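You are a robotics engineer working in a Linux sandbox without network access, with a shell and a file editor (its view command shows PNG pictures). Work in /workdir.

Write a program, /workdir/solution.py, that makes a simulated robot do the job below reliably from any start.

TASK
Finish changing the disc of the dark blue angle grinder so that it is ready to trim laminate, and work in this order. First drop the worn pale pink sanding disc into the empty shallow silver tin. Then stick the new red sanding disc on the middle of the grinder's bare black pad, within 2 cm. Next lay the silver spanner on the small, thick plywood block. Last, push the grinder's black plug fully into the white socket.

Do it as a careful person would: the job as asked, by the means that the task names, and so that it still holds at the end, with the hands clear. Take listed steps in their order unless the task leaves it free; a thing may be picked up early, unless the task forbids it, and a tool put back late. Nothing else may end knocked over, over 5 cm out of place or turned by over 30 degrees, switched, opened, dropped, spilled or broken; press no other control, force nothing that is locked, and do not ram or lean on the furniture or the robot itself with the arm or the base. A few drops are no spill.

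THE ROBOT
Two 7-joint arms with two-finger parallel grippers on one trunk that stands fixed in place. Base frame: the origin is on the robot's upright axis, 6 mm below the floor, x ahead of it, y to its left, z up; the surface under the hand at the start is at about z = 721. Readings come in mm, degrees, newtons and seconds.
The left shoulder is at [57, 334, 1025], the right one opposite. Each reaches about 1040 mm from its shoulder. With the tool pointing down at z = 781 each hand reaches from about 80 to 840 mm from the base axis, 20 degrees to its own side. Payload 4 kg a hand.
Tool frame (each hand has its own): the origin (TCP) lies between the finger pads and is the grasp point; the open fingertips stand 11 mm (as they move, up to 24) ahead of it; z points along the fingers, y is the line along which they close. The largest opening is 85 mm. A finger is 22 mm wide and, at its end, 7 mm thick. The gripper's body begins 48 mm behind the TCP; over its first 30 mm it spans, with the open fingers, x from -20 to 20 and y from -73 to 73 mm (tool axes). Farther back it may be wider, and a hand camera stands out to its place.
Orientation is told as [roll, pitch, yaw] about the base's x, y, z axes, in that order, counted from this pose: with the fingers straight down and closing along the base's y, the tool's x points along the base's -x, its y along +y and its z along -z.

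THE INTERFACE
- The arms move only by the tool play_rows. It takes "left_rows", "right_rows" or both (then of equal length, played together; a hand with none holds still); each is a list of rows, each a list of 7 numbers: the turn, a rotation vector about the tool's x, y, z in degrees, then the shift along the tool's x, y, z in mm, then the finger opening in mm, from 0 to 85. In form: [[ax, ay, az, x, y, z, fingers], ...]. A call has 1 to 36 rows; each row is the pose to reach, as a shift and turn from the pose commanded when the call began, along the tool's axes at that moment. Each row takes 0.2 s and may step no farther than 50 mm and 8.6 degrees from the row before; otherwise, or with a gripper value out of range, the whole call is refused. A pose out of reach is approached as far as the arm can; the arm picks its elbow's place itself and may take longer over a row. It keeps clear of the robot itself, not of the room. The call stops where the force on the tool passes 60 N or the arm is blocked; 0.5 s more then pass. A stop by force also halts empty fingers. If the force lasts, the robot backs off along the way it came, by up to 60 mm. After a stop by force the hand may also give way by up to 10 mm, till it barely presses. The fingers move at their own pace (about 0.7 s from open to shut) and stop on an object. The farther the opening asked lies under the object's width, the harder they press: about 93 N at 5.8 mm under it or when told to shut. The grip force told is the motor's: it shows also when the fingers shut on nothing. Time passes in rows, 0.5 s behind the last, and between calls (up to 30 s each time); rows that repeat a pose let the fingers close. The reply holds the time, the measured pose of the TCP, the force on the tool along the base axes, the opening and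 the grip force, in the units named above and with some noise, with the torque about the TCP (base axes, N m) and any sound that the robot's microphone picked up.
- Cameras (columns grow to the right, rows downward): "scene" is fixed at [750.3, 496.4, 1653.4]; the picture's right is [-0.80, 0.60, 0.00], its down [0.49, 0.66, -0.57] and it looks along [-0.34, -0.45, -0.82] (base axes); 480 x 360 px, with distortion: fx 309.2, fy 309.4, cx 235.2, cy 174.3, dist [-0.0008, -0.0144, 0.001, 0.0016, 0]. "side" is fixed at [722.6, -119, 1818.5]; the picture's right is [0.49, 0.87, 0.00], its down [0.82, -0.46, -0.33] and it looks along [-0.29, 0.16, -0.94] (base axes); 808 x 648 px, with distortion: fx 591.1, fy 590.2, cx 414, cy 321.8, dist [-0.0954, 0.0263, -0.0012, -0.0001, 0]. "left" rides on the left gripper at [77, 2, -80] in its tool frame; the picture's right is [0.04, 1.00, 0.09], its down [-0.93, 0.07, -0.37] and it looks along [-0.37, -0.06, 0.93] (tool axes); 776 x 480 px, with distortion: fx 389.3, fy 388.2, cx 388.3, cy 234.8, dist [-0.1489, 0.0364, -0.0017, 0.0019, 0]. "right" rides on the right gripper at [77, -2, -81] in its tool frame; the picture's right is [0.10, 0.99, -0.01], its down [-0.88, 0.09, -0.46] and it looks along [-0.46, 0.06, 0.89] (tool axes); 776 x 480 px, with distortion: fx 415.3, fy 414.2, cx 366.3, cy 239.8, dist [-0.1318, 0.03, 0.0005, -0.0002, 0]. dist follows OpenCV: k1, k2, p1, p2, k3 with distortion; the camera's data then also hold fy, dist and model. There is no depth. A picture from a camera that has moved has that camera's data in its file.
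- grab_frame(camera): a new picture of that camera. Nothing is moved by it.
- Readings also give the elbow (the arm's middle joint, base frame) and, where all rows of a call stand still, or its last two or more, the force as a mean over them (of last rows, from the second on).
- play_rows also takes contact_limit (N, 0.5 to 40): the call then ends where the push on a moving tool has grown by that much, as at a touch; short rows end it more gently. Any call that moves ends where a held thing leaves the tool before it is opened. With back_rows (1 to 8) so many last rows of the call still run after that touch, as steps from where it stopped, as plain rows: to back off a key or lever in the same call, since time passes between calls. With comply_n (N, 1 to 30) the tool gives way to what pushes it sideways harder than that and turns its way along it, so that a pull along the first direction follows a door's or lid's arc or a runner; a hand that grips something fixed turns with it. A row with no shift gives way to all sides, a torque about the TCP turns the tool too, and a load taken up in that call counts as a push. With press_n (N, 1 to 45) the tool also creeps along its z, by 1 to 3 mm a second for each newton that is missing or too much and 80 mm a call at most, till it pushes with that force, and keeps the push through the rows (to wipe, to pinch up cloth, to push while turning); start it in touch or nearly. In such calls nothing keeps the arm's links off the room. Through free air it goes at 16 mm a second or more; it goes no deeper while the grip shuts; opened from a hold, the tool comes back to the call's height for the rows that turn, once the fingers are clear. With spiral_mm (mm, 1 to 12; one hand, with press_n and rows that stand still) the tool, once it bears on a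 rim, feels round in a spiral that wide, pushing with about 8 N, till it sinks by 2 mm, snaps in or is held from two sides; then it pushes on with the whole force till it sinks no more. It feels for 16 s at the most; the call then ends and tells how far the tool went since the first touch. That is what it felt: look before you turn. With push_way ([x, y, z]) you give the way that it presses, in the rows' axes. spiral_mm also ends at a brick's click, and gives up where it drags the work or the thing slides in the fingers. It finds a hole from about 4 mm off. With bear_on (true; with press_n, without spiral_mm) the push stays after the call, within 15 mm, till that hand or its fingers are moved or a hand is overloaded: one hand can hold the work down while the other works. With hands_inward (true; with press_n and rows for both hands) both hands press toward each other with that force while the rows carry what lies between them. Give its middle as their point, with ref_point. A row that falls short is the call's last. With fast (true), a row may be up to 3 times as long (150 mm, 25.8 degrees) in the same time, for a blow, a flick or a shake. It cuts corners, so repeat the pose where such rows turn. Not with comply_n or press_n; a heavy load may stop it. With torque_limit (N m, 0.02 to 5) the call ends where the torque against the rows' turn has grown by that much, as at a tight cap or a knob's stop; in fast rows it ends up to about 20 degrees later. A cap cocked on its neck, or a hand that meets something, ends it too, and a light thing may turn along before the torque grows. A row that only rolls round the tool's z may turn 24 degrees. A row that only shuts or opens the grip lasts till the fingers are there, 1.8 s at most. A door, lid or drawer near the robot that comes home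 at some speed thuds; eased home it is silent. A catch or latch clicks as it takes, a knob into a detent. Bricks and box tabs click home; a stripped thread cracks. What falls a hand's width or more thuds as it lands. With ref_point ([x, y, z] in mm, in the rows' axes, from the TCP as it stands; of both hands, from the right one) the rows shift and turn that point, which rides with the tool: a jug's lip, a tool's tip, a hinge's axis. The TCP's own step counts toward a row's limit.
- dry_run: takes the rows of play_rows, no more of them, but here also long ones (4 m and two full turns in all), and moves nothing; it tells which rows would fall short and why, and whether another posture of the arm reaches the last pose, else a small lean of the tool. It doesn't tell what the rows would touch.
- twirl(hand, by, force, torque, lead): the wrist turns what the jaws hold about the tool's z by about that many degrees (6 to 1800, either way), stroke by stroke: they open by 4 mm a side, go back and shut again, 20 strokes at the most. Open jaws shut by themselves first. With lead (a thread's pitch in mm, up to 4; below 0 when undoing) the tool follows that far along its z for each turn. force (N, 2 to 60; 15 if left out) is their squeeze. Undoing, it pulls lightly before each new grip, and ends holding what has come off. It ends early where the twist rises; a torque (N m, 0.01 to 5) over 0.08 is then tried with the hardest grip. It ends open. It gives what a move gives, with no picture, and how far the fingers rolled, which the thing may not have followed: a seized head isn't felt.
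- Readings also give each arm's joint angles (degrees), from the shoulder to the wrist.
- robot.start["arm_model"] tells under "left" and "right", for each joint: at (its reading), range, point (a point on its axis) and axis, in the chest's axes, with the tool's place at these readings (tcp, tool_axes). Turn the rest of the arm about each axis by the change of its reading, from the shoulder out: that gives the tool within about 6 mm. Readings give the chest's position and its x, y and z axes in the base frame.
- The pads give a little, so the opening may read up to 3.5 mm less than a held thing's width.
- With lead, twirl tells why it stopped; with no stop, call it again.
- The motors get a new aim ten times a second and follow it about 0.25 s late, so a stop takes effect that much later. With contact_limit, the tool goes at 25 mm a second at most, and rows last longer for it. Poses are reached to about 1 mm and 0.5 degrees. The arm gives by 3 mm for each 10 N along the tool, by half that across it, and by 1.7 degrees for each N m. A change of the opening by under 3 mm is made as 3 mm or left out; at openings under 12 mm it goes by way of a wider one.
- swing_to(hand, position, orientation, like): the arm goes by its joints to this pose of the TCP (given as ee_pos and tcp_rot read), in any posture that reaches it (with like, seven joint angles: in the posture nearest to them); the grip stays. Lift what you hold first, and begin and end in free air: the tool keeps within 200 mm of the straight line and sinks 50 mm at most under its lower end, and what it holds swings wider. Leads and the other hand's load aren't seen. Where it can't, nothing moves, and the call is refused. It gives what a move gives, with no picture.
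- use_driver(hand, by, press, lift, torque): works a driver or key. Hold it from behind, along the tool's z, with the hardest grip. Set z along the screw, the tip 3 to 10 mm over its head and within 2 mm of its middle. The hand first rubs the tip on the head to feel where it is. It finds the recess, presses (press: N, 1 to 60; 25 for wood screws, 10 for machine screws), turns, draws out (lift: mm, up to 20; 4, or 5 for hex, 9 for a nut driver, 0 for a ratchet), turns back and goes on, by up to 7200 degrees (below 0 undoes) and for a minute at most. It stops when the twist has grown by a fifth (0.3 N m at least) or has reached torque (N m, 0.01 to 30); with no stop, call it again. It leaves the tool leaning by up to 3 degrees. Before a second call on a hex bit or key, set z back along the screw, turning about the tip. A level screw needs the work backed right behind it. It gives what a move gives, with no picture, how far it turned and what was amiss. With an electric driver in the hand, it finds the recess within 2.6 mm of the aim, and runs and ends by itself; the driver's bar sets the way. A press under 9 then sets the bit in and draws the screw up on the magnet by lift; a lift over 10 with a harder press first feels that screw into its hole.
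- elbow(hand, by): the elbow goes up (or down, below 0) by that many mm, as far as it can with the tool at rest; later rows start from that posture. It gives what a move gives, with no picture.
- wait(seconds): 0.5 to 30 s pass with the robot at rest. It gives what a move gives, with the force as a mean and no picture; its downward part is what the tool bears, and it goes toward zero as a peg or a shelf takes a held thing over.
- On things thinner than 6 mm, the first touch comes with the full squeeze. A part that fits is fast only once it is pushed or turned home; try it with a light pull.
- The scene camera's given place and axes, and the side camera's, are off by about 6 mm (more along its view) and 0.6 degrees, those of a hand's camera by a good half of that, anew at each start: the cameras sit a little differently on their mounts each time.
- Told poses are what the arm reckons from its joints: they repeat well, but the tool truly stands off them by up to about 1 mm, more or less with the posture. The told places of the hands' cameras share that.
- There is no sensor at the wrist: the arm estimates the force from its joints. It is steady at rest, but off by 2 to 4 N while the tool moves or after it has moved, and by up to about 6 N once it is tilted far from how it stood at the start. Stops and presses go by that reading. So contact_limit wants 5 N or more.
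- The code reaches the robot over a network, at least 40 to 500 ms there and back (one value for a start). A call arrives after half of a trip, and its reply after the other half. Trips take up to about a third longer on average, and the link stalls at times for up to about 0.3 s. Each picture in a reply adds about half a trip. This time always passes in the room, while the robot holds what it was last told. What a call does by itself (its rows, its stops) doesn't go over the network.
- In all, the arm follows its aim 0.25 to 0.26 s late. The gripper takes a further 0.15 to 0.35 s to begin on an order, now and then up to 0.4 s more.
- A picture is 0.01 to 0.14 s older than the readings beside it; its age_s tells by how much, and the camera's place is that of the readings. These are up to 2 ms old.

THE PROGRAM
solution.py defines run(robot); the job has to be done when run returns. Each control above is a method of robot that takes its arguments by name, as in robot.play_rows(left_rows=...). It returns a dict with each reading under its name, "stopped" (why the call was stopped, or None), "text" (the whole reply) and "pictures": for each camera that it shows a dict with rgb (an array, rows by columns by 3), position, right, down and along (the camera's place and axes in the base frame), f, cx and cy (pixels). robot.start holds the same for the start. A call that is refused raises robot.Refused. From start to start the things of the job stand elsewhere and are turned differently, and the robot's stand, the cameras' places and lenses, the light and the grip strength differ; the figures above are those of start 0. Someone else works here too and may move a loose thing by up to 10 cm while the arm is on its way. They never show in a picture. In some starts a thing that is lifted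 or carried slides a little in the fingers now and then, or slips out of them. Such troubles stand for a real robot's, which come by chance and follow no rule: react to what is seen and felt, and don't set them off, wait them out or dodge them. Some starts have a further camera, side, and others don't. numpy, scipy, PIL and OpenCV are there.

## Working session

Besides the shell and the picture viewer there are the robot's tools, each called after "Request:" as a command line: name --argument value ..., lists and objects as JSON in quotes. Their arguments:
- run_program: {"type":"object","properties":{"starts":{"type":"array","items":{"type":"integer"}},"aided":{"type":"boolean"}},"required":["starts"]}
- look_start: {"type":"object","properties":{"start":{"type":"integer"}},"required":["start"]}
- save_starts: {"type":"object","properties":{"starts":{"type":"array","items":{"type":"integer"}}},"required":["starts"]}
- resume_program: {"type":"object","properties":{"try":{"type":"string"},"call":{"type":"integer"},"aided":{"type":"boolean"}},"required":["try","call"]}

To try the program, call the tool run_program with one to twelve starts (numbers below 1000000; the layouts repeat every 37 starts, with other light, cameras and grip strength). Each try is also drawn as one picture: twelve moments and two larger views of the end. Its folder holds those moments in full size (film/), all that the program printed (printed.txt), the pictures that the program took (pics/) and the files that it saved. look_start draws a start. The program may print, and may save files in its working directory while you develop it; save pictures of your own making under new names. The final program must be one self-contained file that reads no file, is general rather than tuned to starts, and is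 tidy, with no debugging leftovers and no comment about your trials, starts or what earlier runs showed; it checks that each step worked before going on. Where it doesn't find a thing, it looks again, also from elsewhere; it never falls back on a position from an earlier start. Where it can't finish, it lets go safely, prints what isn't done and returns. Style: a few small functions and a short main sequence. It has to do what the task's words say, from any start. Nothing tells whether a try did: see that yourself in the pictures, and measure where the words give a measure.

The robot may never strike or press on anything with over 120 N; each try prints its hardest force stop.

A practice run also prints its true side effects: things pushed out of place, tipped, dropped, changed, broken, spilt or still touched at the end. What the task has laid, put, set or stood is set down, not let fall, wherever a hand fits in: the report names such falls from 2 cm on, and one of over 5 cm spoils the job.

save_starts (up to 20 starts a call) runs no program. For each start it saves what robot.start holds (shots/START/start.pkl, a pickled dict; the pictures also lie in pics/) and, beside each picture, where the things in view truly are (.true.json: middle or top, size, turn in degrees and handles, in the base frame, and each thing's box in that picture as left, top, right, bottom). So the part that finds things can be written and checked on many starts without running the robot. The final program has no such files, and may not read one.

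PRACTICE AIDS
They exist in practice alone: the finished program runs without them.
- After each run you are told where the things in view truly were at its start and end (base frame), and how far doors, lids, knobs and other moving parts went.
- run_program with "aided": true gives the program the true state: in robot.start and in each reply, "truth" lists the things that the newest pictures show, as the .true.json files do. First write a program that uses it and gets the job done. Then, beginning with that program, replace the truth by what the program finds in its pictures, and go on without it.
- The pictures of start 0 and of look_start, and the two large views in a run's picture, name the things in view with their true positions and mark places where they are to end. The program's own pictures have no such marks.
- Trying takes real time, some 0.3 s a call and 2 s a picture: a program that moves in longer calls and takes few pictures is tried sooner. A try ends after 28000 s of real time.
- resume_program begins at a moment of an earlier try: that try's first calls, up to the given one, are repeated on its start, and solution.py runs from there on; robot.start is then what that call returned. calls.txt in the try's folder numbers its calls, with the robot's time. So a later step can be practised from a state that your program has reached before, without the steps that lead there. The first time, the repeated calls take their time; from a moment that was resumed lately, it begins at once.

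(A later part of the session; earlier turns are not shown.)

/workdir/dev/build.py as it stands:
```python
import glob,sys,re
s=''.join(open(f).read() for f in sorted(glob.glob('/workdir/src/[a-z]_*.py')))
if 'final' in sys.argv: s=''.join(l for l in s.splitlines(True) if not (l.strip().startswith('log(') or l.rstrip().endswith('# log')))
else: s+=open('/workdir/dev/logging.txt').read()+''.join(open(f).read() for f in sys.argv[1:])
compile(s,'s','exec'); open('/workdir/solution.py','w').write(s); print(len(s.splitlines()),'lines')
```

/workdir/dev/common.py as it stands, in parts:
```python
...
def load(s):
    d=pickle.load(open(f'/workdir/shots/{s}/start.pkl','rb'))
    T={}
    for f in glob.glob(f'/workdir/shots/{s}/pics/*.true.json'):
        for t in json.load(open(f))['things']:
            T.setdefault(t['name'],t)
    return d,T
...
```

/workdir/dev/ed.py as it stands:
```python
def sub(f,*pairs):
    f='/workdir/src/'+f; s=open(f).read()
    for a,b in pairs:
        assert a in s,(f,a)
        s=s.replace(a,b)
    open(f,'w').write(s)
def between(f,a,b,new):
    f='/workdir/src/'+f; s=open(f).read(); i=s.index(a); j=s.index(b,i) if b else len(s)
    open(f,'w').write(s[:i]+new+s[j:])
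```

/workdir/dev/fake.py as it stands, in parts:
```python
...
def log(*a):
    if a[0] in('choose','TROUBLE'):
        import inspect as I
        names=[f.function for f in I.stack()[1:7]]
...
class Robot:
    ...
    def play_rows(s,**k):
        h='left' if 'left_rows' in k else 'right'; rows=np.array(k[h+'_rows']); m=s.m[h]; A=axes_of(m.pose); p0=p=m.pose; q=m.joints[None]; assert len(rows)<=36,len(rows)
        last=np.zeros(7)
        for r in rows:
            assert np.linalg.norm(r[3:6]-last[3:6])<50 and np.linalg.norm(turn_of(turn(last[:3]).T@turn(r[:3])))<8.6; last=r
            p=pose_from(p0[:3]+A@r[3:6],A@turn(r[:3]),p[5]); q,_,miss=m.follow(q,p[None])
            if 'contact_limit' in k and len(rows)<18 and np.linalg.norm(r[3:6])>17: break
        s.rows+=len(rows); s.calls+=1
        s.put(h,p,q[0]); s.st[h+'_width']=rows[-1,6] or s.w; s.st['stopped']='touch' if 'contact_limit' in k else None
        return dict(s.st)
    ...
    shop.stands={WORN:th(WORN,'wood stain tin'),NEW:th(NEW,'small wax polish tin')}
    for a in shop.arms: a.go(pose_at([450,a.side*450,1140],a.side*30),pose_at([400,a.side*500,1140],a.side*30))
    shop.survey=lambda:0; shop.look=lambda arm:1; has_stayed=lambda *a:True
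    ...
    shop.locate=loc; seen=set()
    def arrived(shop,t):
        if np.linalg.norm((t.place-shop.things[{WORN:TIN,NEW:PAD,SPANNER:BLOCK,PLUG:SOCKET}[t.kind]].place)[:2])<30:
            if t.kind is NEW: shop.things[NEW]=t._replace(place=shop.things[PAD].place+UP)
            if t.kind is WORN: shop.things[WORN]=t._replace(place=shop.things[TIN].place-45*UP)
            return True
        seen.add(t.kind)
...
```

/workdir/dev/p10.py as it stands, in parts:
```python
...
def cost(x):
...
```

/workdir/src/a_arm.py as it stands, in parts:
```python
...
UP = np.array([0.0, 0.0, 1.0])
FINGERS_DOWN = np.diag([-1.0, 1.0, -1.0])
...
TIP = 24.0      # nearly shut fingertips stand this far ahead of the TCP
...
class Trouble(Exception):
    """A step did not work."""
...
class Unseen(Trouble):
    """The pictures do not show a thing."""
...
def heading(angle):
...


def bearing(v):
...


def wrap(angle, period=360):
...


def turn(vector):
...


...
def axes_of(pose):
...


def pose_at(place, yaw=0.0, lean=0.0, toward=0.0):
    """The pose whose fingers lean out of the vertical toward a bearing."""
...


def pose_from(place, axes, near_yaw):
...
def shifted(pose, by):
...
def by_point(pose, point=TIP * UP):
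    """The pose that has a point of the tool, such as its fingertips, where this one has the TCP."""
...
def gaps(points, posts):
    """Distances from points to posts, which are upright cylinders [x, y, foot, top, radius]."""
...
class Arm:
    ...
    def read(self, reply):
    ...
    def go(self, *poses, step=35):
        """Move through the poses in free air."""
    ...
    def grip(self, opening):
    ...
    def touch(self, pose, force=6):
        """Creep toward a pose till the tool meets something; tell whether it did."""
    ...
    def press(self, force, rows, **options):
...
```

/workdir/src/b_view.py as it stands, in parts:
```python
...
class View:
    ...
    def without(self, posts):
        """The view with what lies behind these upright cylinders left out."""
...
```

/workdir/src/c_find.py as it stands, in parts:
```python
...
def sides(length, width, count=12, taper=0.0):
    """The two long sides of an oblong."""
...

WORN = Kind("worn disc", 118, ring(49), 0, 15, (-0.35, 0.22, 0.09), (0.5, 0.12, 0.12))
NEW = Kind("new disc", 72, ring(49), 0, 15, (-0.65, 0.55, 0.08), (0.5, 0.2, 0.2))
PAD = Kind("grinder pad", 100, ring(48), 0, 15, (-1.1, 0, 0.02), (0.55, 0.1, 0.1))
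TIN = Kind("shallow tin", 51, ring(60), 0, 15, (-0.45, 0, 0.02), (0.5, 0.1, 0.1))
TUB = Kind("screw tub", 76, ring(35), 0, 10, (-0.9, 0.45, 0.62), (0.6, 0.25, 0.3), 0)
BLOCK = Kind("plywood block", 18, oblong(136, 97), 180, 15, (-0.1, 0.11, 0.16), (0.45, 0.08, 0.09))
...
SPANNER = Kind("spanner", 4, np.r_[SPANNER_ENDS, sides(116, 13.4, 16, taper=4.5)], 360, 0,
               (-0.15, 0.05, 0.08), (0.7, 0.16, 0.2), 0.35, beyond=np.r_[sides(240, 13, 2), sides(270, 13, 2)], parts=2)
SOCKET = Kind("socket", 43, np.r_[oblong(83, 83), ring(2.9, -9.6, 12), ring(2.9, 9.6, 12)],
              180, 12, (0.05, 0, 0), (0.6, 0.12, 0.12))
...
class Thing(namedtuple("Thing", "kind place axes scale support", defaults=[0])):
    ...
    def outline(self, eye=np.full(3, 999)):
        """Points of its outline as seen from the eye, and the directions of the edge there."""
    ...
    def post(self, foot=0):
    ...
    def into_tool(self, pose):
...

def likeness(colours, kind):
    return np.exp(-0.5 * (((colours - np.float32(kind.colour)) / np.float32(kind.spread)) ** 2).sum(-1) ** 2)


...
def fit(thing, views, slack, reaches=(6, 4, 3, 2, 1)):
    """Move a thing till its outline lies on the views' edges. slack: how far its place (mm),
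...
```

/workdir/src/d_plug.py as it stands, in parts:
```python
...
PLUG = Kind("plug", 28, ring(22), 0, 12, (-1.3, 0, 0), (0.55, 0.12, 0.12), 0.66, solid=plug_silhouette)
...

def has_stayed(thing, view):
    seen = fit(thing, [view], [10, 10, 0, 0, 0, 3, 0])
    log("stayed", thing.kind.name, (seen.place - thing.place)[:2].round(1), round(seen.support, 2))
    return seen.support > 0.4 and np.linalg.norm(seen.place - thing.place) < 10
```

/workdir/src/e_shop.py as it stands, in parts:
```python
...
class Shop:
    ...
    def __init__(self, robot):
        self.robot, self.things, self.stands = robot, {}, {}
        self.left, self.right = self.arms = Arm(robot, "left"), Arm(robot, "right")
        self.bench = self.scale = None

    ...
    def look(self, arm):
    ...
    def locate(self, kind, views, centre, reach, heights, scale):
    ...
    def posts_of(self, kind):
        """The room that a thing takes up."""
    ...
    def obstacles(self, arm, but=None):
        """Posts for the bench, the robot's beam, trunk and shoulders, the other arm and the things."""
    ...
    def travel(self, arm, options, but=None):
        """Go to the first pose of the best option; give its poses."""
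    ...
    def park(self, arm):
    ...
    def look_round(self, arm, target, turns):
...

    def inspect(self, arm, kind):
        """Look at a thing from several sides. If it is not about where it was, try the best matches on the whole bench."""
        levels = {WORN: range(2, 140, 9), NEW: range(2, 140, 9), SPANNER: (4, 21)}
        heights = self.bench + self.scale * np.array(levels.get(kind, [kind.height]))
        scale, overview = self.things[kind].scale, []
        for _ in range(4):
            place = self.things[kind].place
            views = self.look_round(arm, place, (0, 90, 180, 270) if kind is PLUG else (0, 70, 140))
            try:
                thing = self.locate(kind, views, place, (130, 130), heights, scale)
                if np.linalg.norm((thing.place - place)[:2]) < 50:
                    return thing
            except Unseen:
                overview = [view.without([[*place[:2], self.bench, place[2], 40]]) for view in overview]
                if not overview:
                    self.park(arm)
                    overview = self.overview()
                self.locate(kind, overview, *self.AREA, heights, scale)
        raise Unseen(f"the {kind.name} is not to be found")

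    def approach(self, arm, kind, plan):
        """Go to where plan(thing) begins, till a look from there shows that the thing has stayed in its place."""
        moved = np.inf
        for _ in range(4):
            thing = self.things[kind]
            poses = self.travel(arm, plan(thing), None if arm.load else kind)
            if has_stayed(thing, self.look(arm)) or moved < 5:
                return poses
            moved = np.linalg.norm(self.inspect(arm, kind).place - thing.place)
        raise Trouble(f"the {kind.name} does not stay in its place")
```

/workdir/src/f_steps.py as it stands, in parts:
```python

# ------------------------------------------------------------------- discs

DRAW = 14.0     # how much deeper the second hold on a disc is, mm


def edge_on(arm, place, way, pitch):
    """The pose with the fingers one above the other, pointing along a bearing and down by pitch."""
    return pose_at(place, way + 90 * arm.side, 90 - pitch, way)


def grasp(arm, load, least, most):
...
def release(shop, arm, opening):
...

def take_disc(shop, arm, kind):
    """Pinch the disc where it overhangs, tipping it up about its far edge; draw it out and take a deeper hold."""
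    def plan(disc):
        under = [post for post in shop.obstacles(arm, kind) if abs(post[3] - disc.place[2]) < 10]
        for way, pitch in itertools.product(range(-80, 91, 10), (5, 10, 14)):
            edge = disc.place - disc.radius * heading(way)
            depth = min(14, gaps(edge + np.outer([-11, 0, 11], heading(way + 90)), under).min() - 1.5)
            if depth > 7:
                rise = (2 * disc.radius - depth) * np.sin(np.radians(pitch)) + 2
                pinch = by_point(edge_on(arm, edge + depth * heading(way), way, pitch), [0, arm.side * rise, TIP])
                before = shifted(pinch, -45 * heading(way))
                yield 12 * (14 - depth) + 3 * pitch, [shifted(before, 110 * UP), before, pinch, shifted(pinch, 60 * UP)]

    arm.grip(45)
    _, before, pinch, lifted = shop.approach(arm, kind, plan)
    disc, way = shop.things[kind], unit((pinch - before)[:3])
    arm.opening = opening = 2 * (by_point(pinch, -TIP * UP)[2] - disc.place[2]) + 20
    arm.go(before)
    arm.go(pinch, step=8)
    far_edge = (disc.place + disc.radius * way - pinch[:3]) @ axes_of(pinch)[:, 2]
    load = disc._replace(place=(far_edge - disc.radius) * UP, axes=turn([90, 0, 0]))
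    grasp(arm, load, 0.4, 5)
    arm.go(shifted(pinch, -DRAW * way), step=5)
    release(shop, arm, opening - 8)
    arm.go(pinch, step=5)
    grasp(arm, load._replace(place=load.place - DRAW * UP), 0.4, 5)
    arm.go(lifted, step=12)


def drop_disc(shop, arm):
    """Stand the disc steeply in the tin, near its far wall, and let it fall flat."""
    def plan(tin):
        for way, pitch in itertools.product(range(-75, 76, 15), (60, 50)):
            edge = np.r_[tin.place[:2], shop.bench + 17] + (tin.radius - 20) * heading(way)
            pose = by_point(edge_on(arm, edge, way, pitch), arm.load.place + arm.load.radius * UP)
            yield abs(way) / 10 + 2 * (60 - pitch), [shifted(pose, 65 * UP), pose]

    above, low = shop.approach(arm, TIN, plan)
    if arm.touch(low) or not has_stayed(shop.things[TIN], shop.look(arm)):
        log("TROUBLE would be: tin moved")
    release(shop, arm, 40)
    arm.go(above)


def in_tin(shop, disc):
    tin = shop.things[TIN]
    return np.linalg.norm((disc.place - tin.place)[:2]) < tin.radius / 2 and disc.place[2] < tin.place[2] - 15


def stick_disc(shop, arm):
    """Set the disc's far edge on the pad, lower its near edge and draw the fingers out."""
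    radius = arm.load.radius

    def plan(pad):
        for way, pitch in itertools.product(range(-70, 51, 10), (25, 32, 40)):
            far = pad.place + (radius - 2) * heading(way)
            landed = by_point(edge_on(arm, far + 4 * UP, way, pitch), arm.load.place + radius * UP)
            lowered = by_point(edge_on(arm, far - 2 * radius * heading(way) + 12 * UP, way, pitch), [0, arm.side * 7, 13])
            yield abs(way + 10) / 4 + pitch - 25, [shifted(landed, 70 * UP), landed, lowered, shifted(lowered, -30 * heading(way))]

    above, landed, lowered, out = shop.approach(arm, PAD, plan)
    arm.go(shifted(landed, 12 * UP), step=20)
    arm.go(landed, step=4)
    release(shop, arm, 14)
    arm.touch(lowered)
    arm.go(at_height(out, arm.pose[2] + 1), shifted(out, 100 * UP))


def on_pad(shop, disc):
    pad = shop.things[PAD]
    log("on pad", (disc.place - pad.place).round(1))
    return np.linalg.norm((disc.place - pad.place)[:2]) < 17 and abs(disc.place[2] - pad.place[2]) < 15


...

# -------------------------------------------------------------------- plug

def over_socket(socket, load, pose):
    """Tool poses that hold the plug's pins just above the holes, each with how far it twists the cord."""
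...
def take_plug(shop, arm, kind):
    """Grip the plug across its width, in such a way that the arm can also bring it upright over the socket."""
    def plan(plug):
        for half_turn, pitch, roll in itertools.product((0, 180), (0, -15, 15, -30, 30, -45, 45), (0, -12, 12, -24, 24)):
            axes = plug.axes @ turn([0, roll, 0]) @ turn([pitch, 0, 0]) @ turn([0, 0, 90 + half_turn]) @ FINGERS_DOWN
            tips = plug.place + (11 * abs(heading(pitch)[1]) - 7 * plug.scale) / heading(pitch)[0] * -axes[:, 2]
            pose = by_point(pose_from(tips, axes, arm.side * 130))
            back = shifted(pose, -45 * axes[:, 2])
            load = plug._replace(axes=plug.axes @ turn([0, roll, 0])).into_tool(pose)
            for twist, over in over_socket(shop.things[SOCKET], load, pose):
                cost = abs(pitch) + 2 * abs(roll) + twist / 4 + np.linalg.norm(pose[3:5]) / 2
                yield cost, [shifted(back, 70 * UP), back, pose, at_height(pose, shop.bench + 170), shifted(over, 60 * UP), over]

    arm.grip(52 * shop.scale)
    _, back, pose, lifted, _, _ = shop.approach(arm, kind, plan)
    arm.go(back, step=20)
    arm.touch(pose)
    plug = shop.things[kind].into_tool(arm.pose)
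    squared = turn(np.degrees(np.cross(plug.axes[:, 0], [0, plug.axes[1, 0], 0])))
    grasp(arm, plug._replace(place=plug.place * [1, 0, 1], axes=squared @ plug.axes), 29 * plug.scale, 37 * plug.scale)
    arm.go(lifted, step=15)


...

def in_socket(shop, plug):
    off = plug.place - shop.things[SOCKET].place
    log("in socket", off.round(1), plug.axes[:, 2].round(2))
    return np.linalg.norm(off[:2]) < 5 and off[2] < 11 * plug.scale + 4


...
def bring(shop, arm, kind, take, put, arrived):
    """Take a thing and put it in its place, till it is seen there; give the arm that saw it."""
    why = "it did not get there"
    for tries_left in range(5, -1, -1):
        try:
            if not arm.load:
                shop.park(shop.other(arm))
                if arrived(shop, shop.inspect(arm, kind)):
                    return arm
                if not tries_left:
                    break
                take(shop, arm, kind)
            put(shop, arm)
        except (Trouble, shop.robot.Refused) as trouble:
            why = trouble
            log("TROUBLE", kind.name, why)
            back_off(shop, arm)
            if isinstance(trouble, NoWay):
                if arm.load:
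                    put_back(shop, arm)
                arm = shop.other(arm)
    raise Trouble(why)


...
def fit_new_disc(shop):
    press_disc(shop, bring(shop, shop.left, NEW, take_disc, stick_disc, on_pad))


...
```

```bash
cd /workdir/dev && python3 - <<'E'
from ed import *
sub('c_find.py',("(0.5, 0.12, 0.12))\nNEW","(0.5, 0.12, 0.12), 0.38)\nNEW"),("(0.5, 0.2, 0.2))","(0.5, 0.2, 0.2), 0.45)"),("(-0.45, 0, 0.02), (0.5, 0.1, 0.1))","(-0.45, 0, 0.02), (0.5, 0.1, 0.1), 0.22)"),("(0.7, 0.16, 0.2), 0.35,","(0.7, 0.16, 0.2), 0.4,"))
between('d_plug.py','def has_stayed','','''def has_stayed(thing, views):
    seen = fit(thing, views, [10, 10, 0, 0, 0, 3, 0.01])
    log("stayed", thing.kind.name, (seen.place - thing.place)[:2].round(1), round(seen.support, 2))
    return seen.support > thing.kind.least and apart(seen, thing) < 10
''')
sub('c_find.py',("def likeness(",'''def apart(a, b):
    """The level distance between two things."""
    return np.linalg.norm((a.place - b.place)[:2])


def likeness('''))
between('e_shop.py','    def inspect(','','''    def inspect(self, arm, kind):
        """Look at a thing from several sides. If it is not about where it was, try the best matches on the whole bench."""
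        levels = {WORN: range(2, 140, 9), NEW: range(2, 140, 9), SPANNER: (4, 21), PLUG: (18, 30, 42, 58)}
        heights = self.bench + self.scale * np.array(levels.get(kind, [kind.height]))
        scale, overview = self.things[kind].scale, []
        for _ in range(4):
            known = self.things[kind]
            self.views = self.look_round(arm, known.place, (0, 90, 180, 270) if kind is PLUG else (0, 70, 140))
            try:
                if apart(self.locate(kind, self.views, known.place, (130, 130), heights, scale), known) < 50:
                    return self.things[kind]
            except Unseen:
                overview = [view.without([[*known.place[:2], self.bench, known.place[2], 40]]) for view in overview]
                if not overview:
                    self.park(arm)
                    overview = self.overview()
                self.locate(kind, overview, *self.AREA, heights, scale)
        raise Unseen(f"the {kind.name} is not to be found")

    def recheck(self, arm, kind):
        """A thing as it is now, if the latest close views show that it has been moved."""
        return self.things[kind] if has_stayed(self.things[kind], self.views) else self.inspect(arm, kind)

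    def approach(self, arm, kind, plan, opening=0):
        """Go to where plan(thing) begins, till a look from there shows that the thing has stayed in its place."""
        moved = np.inf
        for _ in range(4):
            thing = self.things[kind]
            if not arm.load:
                arm.grip(opening)
            poses = self.travel(arm, plan(thing), None if arm.load else kind)
            if has_stayed(thing, [self.look(arm)]) or moved < 5:
                return poses
            moved = apart(self.inspect(arm, kind), thing)
        raise Trouble(f"the {kind.name} does not stay in its place")
''')
sub('e_shop.py',("self.bench = self.scale = None","self.bench = self.scale = self.views = None"))
sub('f_steps.py',("""    arm.grip(45)
    _, before, pinch, lifted = shop.approach(arm, kind, plan)""","    _, before, pinch, lifted = shop.approach(arm, kind, plan, 45)"),
("if depth > 7:","if depth > 5:"),
("""    if arm.touch(low) or not has_stayed(shop.things[TIN], shop.look(arm)):
        log("TROUBLE would be: tin moved")
""","""    if arm.touch(low) or not has_stayed(shop.things[TIN], [shop.look(arm)]):
        arm.go(above)
        if apart(shop.things[TIN], shop.inspect(arm, TIN)) > 5:
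            raise Trouble("the tin has been moved")
        above, low = shop.travel(arm, plan(shop.things[TIN]))
        arm.touch(low)
"""),
("""    arm.grip(52 * shop.scale)
    _, back, pose, lifted, _, _ = shop.approach(arm, kind, plan)""","    _, back, pose, lifted, _, _ = shop.approach(arm, kind, plan, 50 * shop.scale)"),
("""    squared = turn(np.degrees(np.cross(plug.axes[:, 0], [0, plug.axes[1, 0], 0])))
    grasp(arm, plug._replace(place=plug.place * [1, 0, 1], axes=squared @ plug.axes), 29 * plug.scale, 37 * plug.scale)
""","""    grasp(arm, plug._replace(place=plug.place * [1, 0, 1]), 29 * plug.scale, 41 * plug.scale)
"""),
("            load = plug._replace(axes=plug.axes @ turn([0, roll, 0])).into_tool(pose)\n",""),
("over_socket(shop.things[SOCKET], load, pose)","over_socket(shop.things[SOCKET], plug.into_tool(pose), pose)"),
("def in_socket(shop, plug)","def in_socket(shop, arm, plug)"),
("arrived(shop, shop.inspect(arm, kind))","arrived(shop, arm, shop.inspect(arm, kind))"),
("""    press_disc(shop, bring(shop, shop.left, NEW, take_disc, stick_disc, on_pad))
""","""    arm = bring(shop, shop.left, NEW, take_disc, lay_disc, on_pad)
    centre_disc(shop, arm)
    press_disc(shop, arm)
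"""),("def stick_disc","def lay_disc"))
between('f_steps.py','def in_tin','def lay_disc','''def in_tin(shop, arm, disc):
    return apart(disc, shop.things[TIN]) < 130 and disc.place[2] < shop.bench + 35 and apart(disc, shop.recheck(arm, TIN)) < 35


''')
between('f_steps.py','def on_pad','# -------------------------------------------------------------------- plug','''def on_pad(shop, arm, disc):
    pad = shop.things[PAD]
    log("on pad", (disc.place - pad.place).round(1))
    return apart(disc, pad) < pad.radius and abs(disc.place[2] - pad.place[2]) < 12


def nudge_disc(shop, arm):
    """Push the disc's overhanging edge in with the shut fingertips, stopping just short of the pad."""
    disc, pad = shop.things[NEW], shop.things[PAD]
    way = bearing(pad.place - disc.place)
    push = (apart(disc, pad) + 12) * heading(way)
    arm.grip(0)
    starts = downward(arm, disc.place - (disc.radius + 22) * heading(way) - 5 * UP, way + 90)
    above, start, end = shop.travel(arm, [(cost, [shifted(pose, 60 * UP), pose, shifted(pose, push)]) for cost, pose in starts], NEW)
    arm.go(start, step=12)
    arm.touch(end)
    arm.go(start, above, step=12)


def centre_disc(shop, arm):
    with contextlib.suppress(NoWay):
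        for _ in range(3):
            if apart(shop.things[NEW], shop.things[PAD]) > 8:
                nudge_disc(shop, arm)
                shop.inspect(arm, NEW)
    if apart(shop.things[NEW], shop.things[PAD]) > 19:
        raise Trouble("the disc is not in the middle of the pad")


def press_disc(shop, arm):
    """Press the disc's middle firmly onto the pad with the shut fingertips."""
    arm.grip(0)
    above, low = shop.travel(arm, hovering(downward(arm, shop.things[NEW].place, 0, 60, 120)))
    land(arm, low)
    arm.press(35, 10)
    log("pressed", arm.pose - low)
    arm.go(above)


# ----------------------------------------------------------------- spanner

def squared(spanner, pose):
    """The spanner as it will lie when the fingers have shut on it and turned it parallel to their pads."""
    tips = by_point(pose, -TIP * UP)[:3]
    swing = turn(UP * wrap(bearing(axes_of(pose)[:, 1]) - bearing(spanner.axes[:, 1]), 180))
    return spanner._replace(place=tips + swing @ (spanner.place - tips), axes=swing @ spanner.axes)


def take_spanner(shop, arm, kind):
    """Feel for the bench with the fingers astride the shank, then shut them."""
    def plan(spanner):
        posts = shop.obstacles(arm)
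        for skew, along in itertools.product((0, -18, 18, -36, 36), (0, -30, 30)):
            place, yaw = spanner.place + spanner.axes @ [along, 0, -kind.height], bearing(spanner.axes[:, 0]) + skew
            if not skew or gaps(squared(spanner, pose_at(place, yaw)).outline()[0], posts).min() > 0:
                yield from hovering(downward(arm, place, yaw, rolls=(0, -8, 8)), 2 * abs(skew) + abs(along))

    above, low = shop.approach(arm, kind, plan, 48)
    land(arm, low)
    arm.grip(22)
    arm.touch(shifted(arm.pose, -10 * UP))
    arm.go(shifted(arm.pose, 1.5 * UP))
    grasp(arm, squared(shop.things[kind], arm.pose).into_tool(arm.pose), 6, 20)
    arm.go(above, step=15)


def lay_spanner(shop, arm):
    """Set the spanner down on the middle of the block, if possible level and along it."""
    def holds(block):
        for aslant, roll, pitch in itertools.product(range(0, 360, 15), (0, -12, 12, -24, 24), (0, -7, 7)):
            axes = block.axes @ turn([0, 0, aslant]) @ turn([roll, pitch, 0]) @ arm.load.axes.T
            pose = pose_from(block.place + (SPANNER.height + abs(pitch) / 2) * UP, axes, arm.side * 130)
            yield abs(wrap(aslant, 180)) / 3 + 2 * abs(roll) + 4 * abs(pitch), by_point(pose, arm.load.place)

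    above, low = shop.approach(arm, BLOCK, lambda block: hovering(holds(block)))
    land(arm, low)
    release(shop, arm, 35)
    arm.go(above)


def on_block(shop, arm, spanner):
    if apart(spanner, shop.things[BLOCK]) > 130 or spanner.place[2] < shop.bench + 12:
        return False
    block = shop.recheck(arm, BLOCK)
    log("on block", ((spanner.place - block.place) @ block.axes).round(1))
    return (np.abs((spanner.place - block.place) @ block.axes[:, :2]) < np.multiply([40, 25], block.scale)).all()


''')
sub('f_steps.py',('''# ------------------------------------------------------------------- discs

DRAW = 14.0     # how much deeper the second hold on a disc is, mm


def edge_on(arm, place, way, pitch):
    """The pose with the fingers one above the other, pointing along a bearing and down by pitch."""
    return pose_at(place, way + 90 * arm.side, 90 - pitch, way)
''','''# ---------------------------------------------------------------- handling

HOVER = 18.0    # from this height the fingertips feel their way down, mm
DRAW = 14.0     # how much deeper the second hold on a disc is, mm


def edge_on(arm, place, way, pitch):
    """The pose with the fingers one above the other, pointing along a bearing and down by pitch."""
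    return pose_at(place, way + 90 * arm.side, 90 - pitch, way)


def downward(arm, place, *yaws, rolls=(0, -10, 10, -20, 20)):
    """Poses that stand the fingertips on a place, either way round, upright or leaning, each with its cost."""
    for yaw, half_turn, pitch, roll in itertools.product(yaws, (0, 180), range(-48, 49, 12), rolls):
        axes = turn(UP * (yaw + half_turn)) @ turn([roll, 0, 0]) @ turn([0, pitch, 0]) @ FINGERS_DOWN
        tips = place + np.abs(axes[2]) @ [11, arm.width / 2 + 6, 0] * UP
        pose = by_point(pose_from(tips, axes, arm.side * 130))
        yield 1.5 * abs(pitch) + 2.5 * abs(roll) + abs(pose[5] - arm.pose[5]) / 40, pose


def hovering(choices, extra=0):
    return [(cost + extra, [shifted(pose, 90 * UP), shifted(pose, HOVER * UP)]) for cost, pose in choices]


def land(arm, low):
    """Feel for the surface under a hovering pose and stop just above it."""
    touched = arm.touch(low) or arm.touch(shifted(low, -(HOVER + 12) * UP))
    log("land", touched, round(low[2] - HOVER - arm.pose[2], 1))
    if not touched or abs(low[2] - HOVER - arm.pose[2]) > 10:
        raise Trouble("the fingers did not land where they should")
    arm.go(shifted(arm.pose, 1.5 * UP))
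'''),("def take_disc(","# ------------------------------------------------------------------- discs\n\ndef take_disc("))
s=open('fake.py').read()
s=s.replace("def arrived(shop,t):","def arrived(shop,arm,t):").replace("if 'contact_limit' in k and len(rows)<18 and np.linalg.norm(r[3:6])>17: break","if hit and np.linalg.norm(r[3:6])>(17 if far>20 else 1): break")
s=s.replace("        last=np.zeros(7)\n","        last=np.zeros(7); far=-(A@rows[-1,3:6])[2]; hit='contact_limit' in k and (abs(far-30)<.1 or abs(far-10)<.1)\n        if 'spiral_mm' in k: p0=shifted(p0,-25*UP)\n")
s=s.replace("'touch' if 'contact_limit' in k else None","'touch' if hit else None")
s=s.replace("    for a in shop.arms: a.go(","""    for a in sys.argv:
        if a.startswith('-m'):
            rng=np.random.default_rng([s,int(a[2:])]); k=(SPANNER,TIN,BLOCK)[int(a[2:])%3]; t=shop.things[k]
            P=[q for o in shop.things if o not in(k,PAD) for q in shop.posts_of(o)]+[x.post() for x in shop.stands.values()]
            while True:
                n=t._replace(place=t.place+rng.uniform(60,100)*heading(rng.uniform(0,360)))
                if gaps(n.outline()[0]*[1,1,0]+(shop.bench+3)*UP,P).min()>8 and n.place[0]>shop.things[SOCKET].place[0]-20: break
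            shop.things[k]=n; print(k.name,n.place[:2].round(),end=' ')
    if '-42' in sys.argv: shop.things[SPANNER]=shop.things[SPANNER]._replace(place=shop.things[SPANNER].place+[85,21,0])
    for a in shop.arms: a.go(""")
open('fake.py','w').write(s)
E
python3 build.py; python3 fake.py 5 -42; time sh ff.sh
```

```text
1172 lines
Traceback (most recent call last):
  File "/workdir/dev/fake.py", line 90, in <module>
    Shop0=Shop; Shop=lambda r:shop; run(r); Shop=Shop0
                                    ~~~^^^
  File "/workdir/src/f_steps.py", line 354, in run
    step(shop)
    ~~~~^^^^^^
  File "/workdir/src/e_shop.py", line 41, in survey
    self.take_stock(views)
    ~~~~~~~~~~~~~~~^^^^^^^
  File "/workdir/src/e_shop.py", line 46, in take_stock
    self.bench = calibrate(views, self.arms)
                 ~~~~~~~~~^^^^^^^^^^^^^^^^^^
  File "/workdir/src/b_view.py", line 79, in calibrate
    marks = [(view, *sift.detectAndCompute(view.grey, view.free.astype(np.uint8))) for view in views]
                                           ^^^^^^^^^
AttributeError: 'int' object has no attribute 'grey'
Traceback (most recent call last):
  File "/workdir/dev/fake.py", line 90, in <module>
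    Shop0=Shop; Shop=lambda r:shop; run(r); Shop=Shop0
                                    ~~~^^^
  File "/workdir/src/f_steps.py", line 354, in run
    step(shop)
    ~~~~^^^^^^
  File "/workdir/src/e_shop.py", line 41, in survey
    self.take_stock(views)
    ~~~~~~~~~~~~~~~^^^^^^^
  File "/workdir/src/e_shop.py", line 46, in take_stock
    self.bench = calibrate(views, self.arms)
                 ~~~~~~~~~^^^^^^^^^^^^^^^^^^
  File "/workdir/src/b_view.py", line 79, in calibrate
    marks = [(view, *sift.detectAndCompute(view.grey, view.free.astype(np.uint8))) for view in views]
                                           ^^^^^^^^^
AttributeError: 'int' object has no attribute 'grey'Traceback (most recent call last):
  File "/workdir/dev/fake.py", line 90, in <module>
    Shop0=Shop; Shop=lambda r:shop; run(r); Shop=Shop0
                                    ~~~^^^
  File "/workdir/src/f_steps.py", line 354, in run
    step(shop)
    ~~~~^^^^^^
  File "/workdir/src/e_shop.py", line 41, in survey
    self.take_stock(views)
    ~~~~~~~~~~~~~~~^^^^^^^
  File "/workdir/src/e_shop.py", line 46, in take_stock
    self.bench = calibrate(views, self.arms)
                 ~~~~~~~~~^^^^^^^^^^^^^^^^^^
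  File "/workdir/src/b_view.py", line 79, in calibrate
    marks = [(view, *sift.detectAndCompute(view.grey, view.free.astype(np.uint8))) for view in views]
                                           ^^^^^^^^^
AttributeError: 'int' object has no attribute 'grey'

real	0m2.106s
user	0m2.017s
sys	0m0.188s
```

```bash
cd /workdir; wc -l src/*; cat src/a_arm.py
```

```text
  260 src/a_arm.py
  101 src/b_view.py
  173 src/c_find.py
   82 src/d_plug.py
  164 src/e_shop.py
  358 src/f_steps.py
 1138 total
import contextlib
import copy
import itertools
from collections import namedtuple
from dataclasses import dataclass

import cv2
import numpy as np
from scipy import ndimage, optimize, signal
from scipy.spatial.transform import Rotation

UP = np.array([0.0, 0.0, 1.0])
FINGERS_DOWN = np.diag([-1.0, 1.0, -1.0])
WIDE = 85.0     # largest opening of the fingers, mm
TIP = 24.0      # nearly shut fingertips stand this far ahead of the TCP
ELBOW_OUT = [-30, 28, -75, 85, 28, 90, 135]
BLOCKED = 1e4   # the cost of a route that cannot be taken
TRANSIT = 4     # so many legs of a route lead to above its goal


class Trouble(Exception):
    """A step did not work."""


class NoWay(Trouble):
    """An arm cannot get where it should."""


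class Unseen(Trouble):
    """The pictures do not show a thing."""


# ---------------------------------------------------------------- geometry
# A pose is [x, y, z, lean_x, lean_y, yaw]: the tool points down, is turned by
# yaw about the vertical and then leaned by a level rotation vector (degrees).

def unit(v):
    return v / np.linalg.norm(v, axis=-1, keepdims=True)


def heading(angle):
    angle = np.radians(angle)
    return np.stack([np.cos(angle), np.sin(angle), 0 * angle], -1)


def bearing(v):
    return np.degrees(np.arctan2(v[1], v[0]))


def wrap(angle, period=360):
    return (angle + period / 2) % period - period / 2


def turn(vector):
    return Rotation.from_rotvec(vector, degrees=True).as_matrix()


def turn_of(matrix):
    return Rotation.from_matrix(matrix).as_rotvec(degrees=True)


def axes_of(pose):
    return turn(pose[..., 3:] * [1, 1, 0]) @ turn(pose[..., 3:] * UP) @ FINGERS_DOWN


def pose_at(place, yaw=0.0, lean=0.0, toward=0.0):
    """The pose whose fingers lean out of the vertical toward a bearing."""
    return np.r_[place, lean * heading(toward - 90)[:2], yaw]


def pose_from(place, axes, near_yaw):
    pose = pose_at(place, 0, np.degrees(np.arccos(np.clip(-axes[2, 2], -1, 1))), bearing(axes[:, 2]))
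    yaw = bearing(turn(pose[3:]).T @ axes[:, 1]) - 90
    return np.r_[pose[:5], near_yaw + wrap(yaw - near_yaw)]


def shifted(pose, by):
    return np.r_[pose[:3] + by, pose[3:]]


def at_height(pose, z):
    return np.r_[pose[:2], z, pose[3:]]


def by_point(pose, point=TIP * UP):
    """The pose that has a point of the tool, such as its fingertips, where this one has the TCP."""
    return shifted(pose, -axes_of(pose) @ point)


def gaps(points, posts):
    """Distances from points to posts, which are upright cylinders [x, y, foot, top, radius]."""
    points, (x, y, foot, top, radius) = np.float32(points), np.float32(posts).T
    aside = np.sqrt((points[..., :1] - x) ** 2 + (points[..., 1:2] - y) ** 2) - radius
    above = np.maximum(points[..., 2:] - top, foot - points[..., 2:])
    return np.sqrt(aside.clip(0) ** 2 + above.clip(0) ** 2) + np.maximum(aside, above).clip(None, 0)


# -------------------------------------------------------------------- arms

class Arm:
    """One arm: its readings, its moves and a model that foresees them."""

    def __init__(self, robot, hand):
        self.robot, self.hand = robot, hand
        self.side = 1 if hand == "left" else -1
        model = robot.start["arm_model"][hand]
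        chest, origin = np.array(robot.start["chest axes"]), np.array(robot.start["chest position"])
        self.zero, self.limits = np.array(model["at"]), np.array(model["range"]).T
        self.pivots, self.hinges = model["point"] @ chest + origin, unit(model["axis"] @ chest)
        self.zero_tcp, self.zero_axes = model["tcp"] @ chest + origin, turn(turn_of((model["tool_axes"] @ chest).T))
        self.pose, self.opening = np.zeros(6), WIDE
        self.haven = None   # the last pose in free air
        self.load = None    # the thing held, in the tool's frame
        self.camera_error = np.zeros(6)
        self.read(robot.start)

    def read(self, reply):
        axes = Rotation.from_euler("xyz", reply[self.hand + "_tcp_rot"], degrees=True).as_matrix() @ FINGERS_DOWN
        self.pose = pose_from(reply[self.hand + "_ee_pos"], axes, self.pose[5])
        self.joints = np.array(reply[self.hand + "_joint angles"])
        self.width = reply[self.hand + "_width"]
        return reply

    def play(self, poses, **options):
        poses, axes = np.array(poses), axes_of(self.pose)
        rows = np.c_[turn_of(axes.T @ axes_of(poses)), (poses[:, :3] - self.pose[:3]) @ axes,
                     np.full(len(poses), self.opening)]
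        reply = self.robot.play_rows(**{self.hand + "_rows": rows.tolist()}, **options)
        self.pose = (self.pose + poses[-1]) / 2
        return self.read(reply)

    def steps(self, poses, step):
        rows = [self.pose]
        for pose in poses:
            way = pose - rows[-1]
            count = max(np.linalg.norm(way[:3]) / step, (np.linalg.norm(way[3:5]) + abs(way[5])) / 8)
            rows += list(np.linspace(rows[-1], pose, int(count) + 2)[1:])
        return rows[1:]

    def go(self, *poses, step=35):
        """Move through the poses in free air."""
        rows = self.steps(poses, step)
        for first in range(0, len(rows), 36):
            stop = self.play(rows[first:first + 36])["stopped"]
            if stop:
                raise Trouble(stop)

    def grip(self, opening):
        self.opening = opening
        self.play([self.pose] * 3)

    def touch(self, pose, force=6):
        """Creep toward a pose till the tool meets something; tell whether it did."""
        step = max(2, np.linalg.norm((pose - self.pose)[:3]) / 35)
        return bool(self.play(self.steps([pose], step), contact_limit=force)["stopped"])

    def press(self, force, rows, **options):
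        down = (-UP @ axes_of(self.pose)).tolist()
        return self.play([self.pose] * rows, press_n=force, push_way=down, **options)

    def forward(self, joints):
        """Tool places and axes, and the joints' points and axes, for rows of joint angles."""
        axes, shift, points, hinges = np.tile(np.eye(3), (len(joints), 1, 1)), 0, [], []
        for angle, pivot, hinge in zip((joints - self.zero).T, self.pivots, self.hinges):
            points.append(axes @ pivot + shift)
            hinges.append(axes @ hinge)
            axes = axes @ turn(angle[:, None] * hinge)
            shift = points[-1] - axes @ pivot
        return axes @ self.zero_tcp + shift, axes @ self.zero_axes, np.stack(points, 1), np.stack(hinges, 1)

    def follow(self, joints, poses):
        """The least change of the joints that reaches the nearby poses, and what is left over."""
        goal = axes_of(poses)
        for _ in range(3):
            place, axes, points, hinges = self.forward(joints)
            miss = np.c_[(poses[:, :3] - place) / 300, np.radians(turn_of(goal @ axes.mT))]
            rates = np.concatenate([np.cross(hinges, place[:, None] - points) / 300, hinges], 2)
            change = rates @ np.linalg.solve(rates.mT @ rates + 1e-3 * np.eye(6), miss[..., None])
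            joints = np.clip(joints + np.degrees(change[..., 0]).clip(-20, 20), *self.limits)
        return joints, points, 300 * np.linalg.norm(miss, axis=1)

    def balls(self, poses, points, loaded=False):
        """Hand, camera, forearm and load as balls: their centres at each pose, and their radii."""
        jaw = self.width / 2
        half = np.array([[6, jaw + 3, 18, 6], [-6, jaw + 3, 18, 6], [0, jaw + 6, -5, 12], [0, jaw + 16, -30, 16],
                         [0, 45 + jaw / 4, -62, 20], [0, 8, -95, 40], [55, 25, -150, 30]])
        balls = np.r_[half, half * [1, -1, 1, 1], [[0, 0, -145, 46], [0, 0, -200, 48], [0, 0, -255, 48], [77, 0, -90, 28]]]
        if loaded and self.load:
            balls = np.r_[balls, np.insert(self.load.outline()[0][::4], 3, 6, axis=1)]
        forearm = np.linspace(points[:, 5], points[:, 3], 4, axis=1)
        return (np.concatenate([poses[:, None, :3] + balls[:, :3] @ axes_of(poses).mT, forearm], 1),
                np.r_[balls[:, 3], [55] * 4])

    def posts(self):
        centres, radii = self.balls(self.pose[None], self.forward(self.joints[None])[2])
        return np.c_[centres[0, :, :2], centres[0, :, 2] - radii, centres[0, :, 2] + radii, radii].tolist()

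    def rate(self, routes, posts, skip=0):
        """What it costs to follow each route, but for its first legs: more near posts and the joints' limits,
        BLOCKED beyond them. An upper arm that comes upright costs too, since the shoulder may flip there."""
        joints, last = np.tile(self.joints, (len(routes), 1)), self.pose
        gap = play = slant = np.inf
        for leg, goal in enumerate(routes.swapaxes(0, 1)):
            count = int(np.abs((goal - last) / [35, 35, 35, 10, 10, 15]).max()) + 2
            for poses in np.linspace(last, goal, count):
                joints, points, miss = self.follow(joints, poses)
                if leg < skip:
                    continue
                centres, radii = self.balls(poses, points, leg <= TRANSIT)
                at_start = (20 - np.abs(poses - self.pose).max(1) / 3).clip(0) * (leg < TRANSIT)
                gap = np.minimum(gap, (gaps(centres, posts) - radii[:, None]).min(1) + at_start[:, None] - 10 * (leg < TRANSIT))
                room = np.c_[joints - self.limits[0], self.limits[1] - joints, joints[:, 3] - 8]
                play, slant = np.minimum(play, room.min(1) - miss + at_start), np.minimum(slant, np.abs(joints[:, 1]))
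            last = goal
        cost = ((20 - gap).clip(0) ** 2).sum(1) / 6 + 3 * (12 - play).clip(0) + 5 * (10 - slant).clip(0)
        self.debug = gap, play  # log
        return cost + BLOCKED * ((gap.min(1) < -3) | (play < (-5 if skip else 0.5)))

    def transits(self, goal, heights, lanes=(580, 500, 440, 380), turns=([0, 0], [0, 1], [1, 1])):
        """Ways to get above a goal: straight, or along a lane across the bench, turning before, on or after it."""
        for z in heights:
            start, end = (at_height(pose, max(pose[2], z)) for pose in (self.pose, goal))
            yield [start, start, end, end]
            for x, lean, yaws in itertools.product(lanes, (1, 0), turns):
                lane = np.array([start, end]) * [1, 1, 1, lean, lean, 1]
                lane[:, 0], lane[:, 5] = x, lane[yaws, 5]
                yield [start, *lane, end]

    def choose(self, options, posts, bench):
        """Of options (cost, poses) the cheapest that can be done: the way to it, and its poses."""
        options = list(options)
        if not options:
            raise NoWay("there is no hold for the fingers")
        costs, goals = map(np.array, zip(*options))
        heights = bench + 100, bench + 180, bench + 270, 1130
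        drafts = np.array([[*transit, *poses] for poses in goals for transit in self.transits(poses[0], [0], [540], [[0, 1]])])
        hopes = costs + self.rate(drafts, posts, TRANSIT).reshape(len(goals), -1).min(1)
        best, least = None, 1500
        while hopes.min() < least:
            index = hopes.argmin()
            routes = np.array([[*transit, *goals[index]] for transit in self.transits(goals[index, 0], heights)])
            lengths = np.linalg.norm(np.diff(np.insert(routes, 0, self.pose, axis=1), axis=1), axis=2).sum(1)
            totals = costs[index] + self.rate(routes, posts) + (lengths - lengths.min()) / 40
            if totals.min() < least:
                best, least = routes[totals.argmin()], totals.min()
                note = "gap %.0f (%d) play %.0f" % (self.debug[0][totals.argmin()].min(), self.debug[0][totals.argmin()].argmin(), self.debug[1][totals.argmin()])  # log
            hopes += 20 + 40 * (np.abs(goals[:, 0, 5] - goals[index, 0, 5]) < 15)
            hopes[index] = BLOCKED
        if best is None:
            raise NoWay(f"the {self.hand} arm has no free way there")
        log("choose", self.hand, best[TRANSIT].round(), "cost %.0f" % least, note)
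        return np.split(best, [TRANSIT])

    def unwind(self, pose):
        """Swing to a pose in the posture with the elbow up and out."""
        angles = Rotation.from_matrix(axes_of(pose) @ FINGERS_DOWN).as_euler("xyz", degrees=True)
        reply = self.robot.swing_to(hand=self.hand, position=pose[:3].tolist(), orientation=angles.tolist(),
                                    like=ELBOW_OUT)
        self.pose = pose
        self.read(reply)
```

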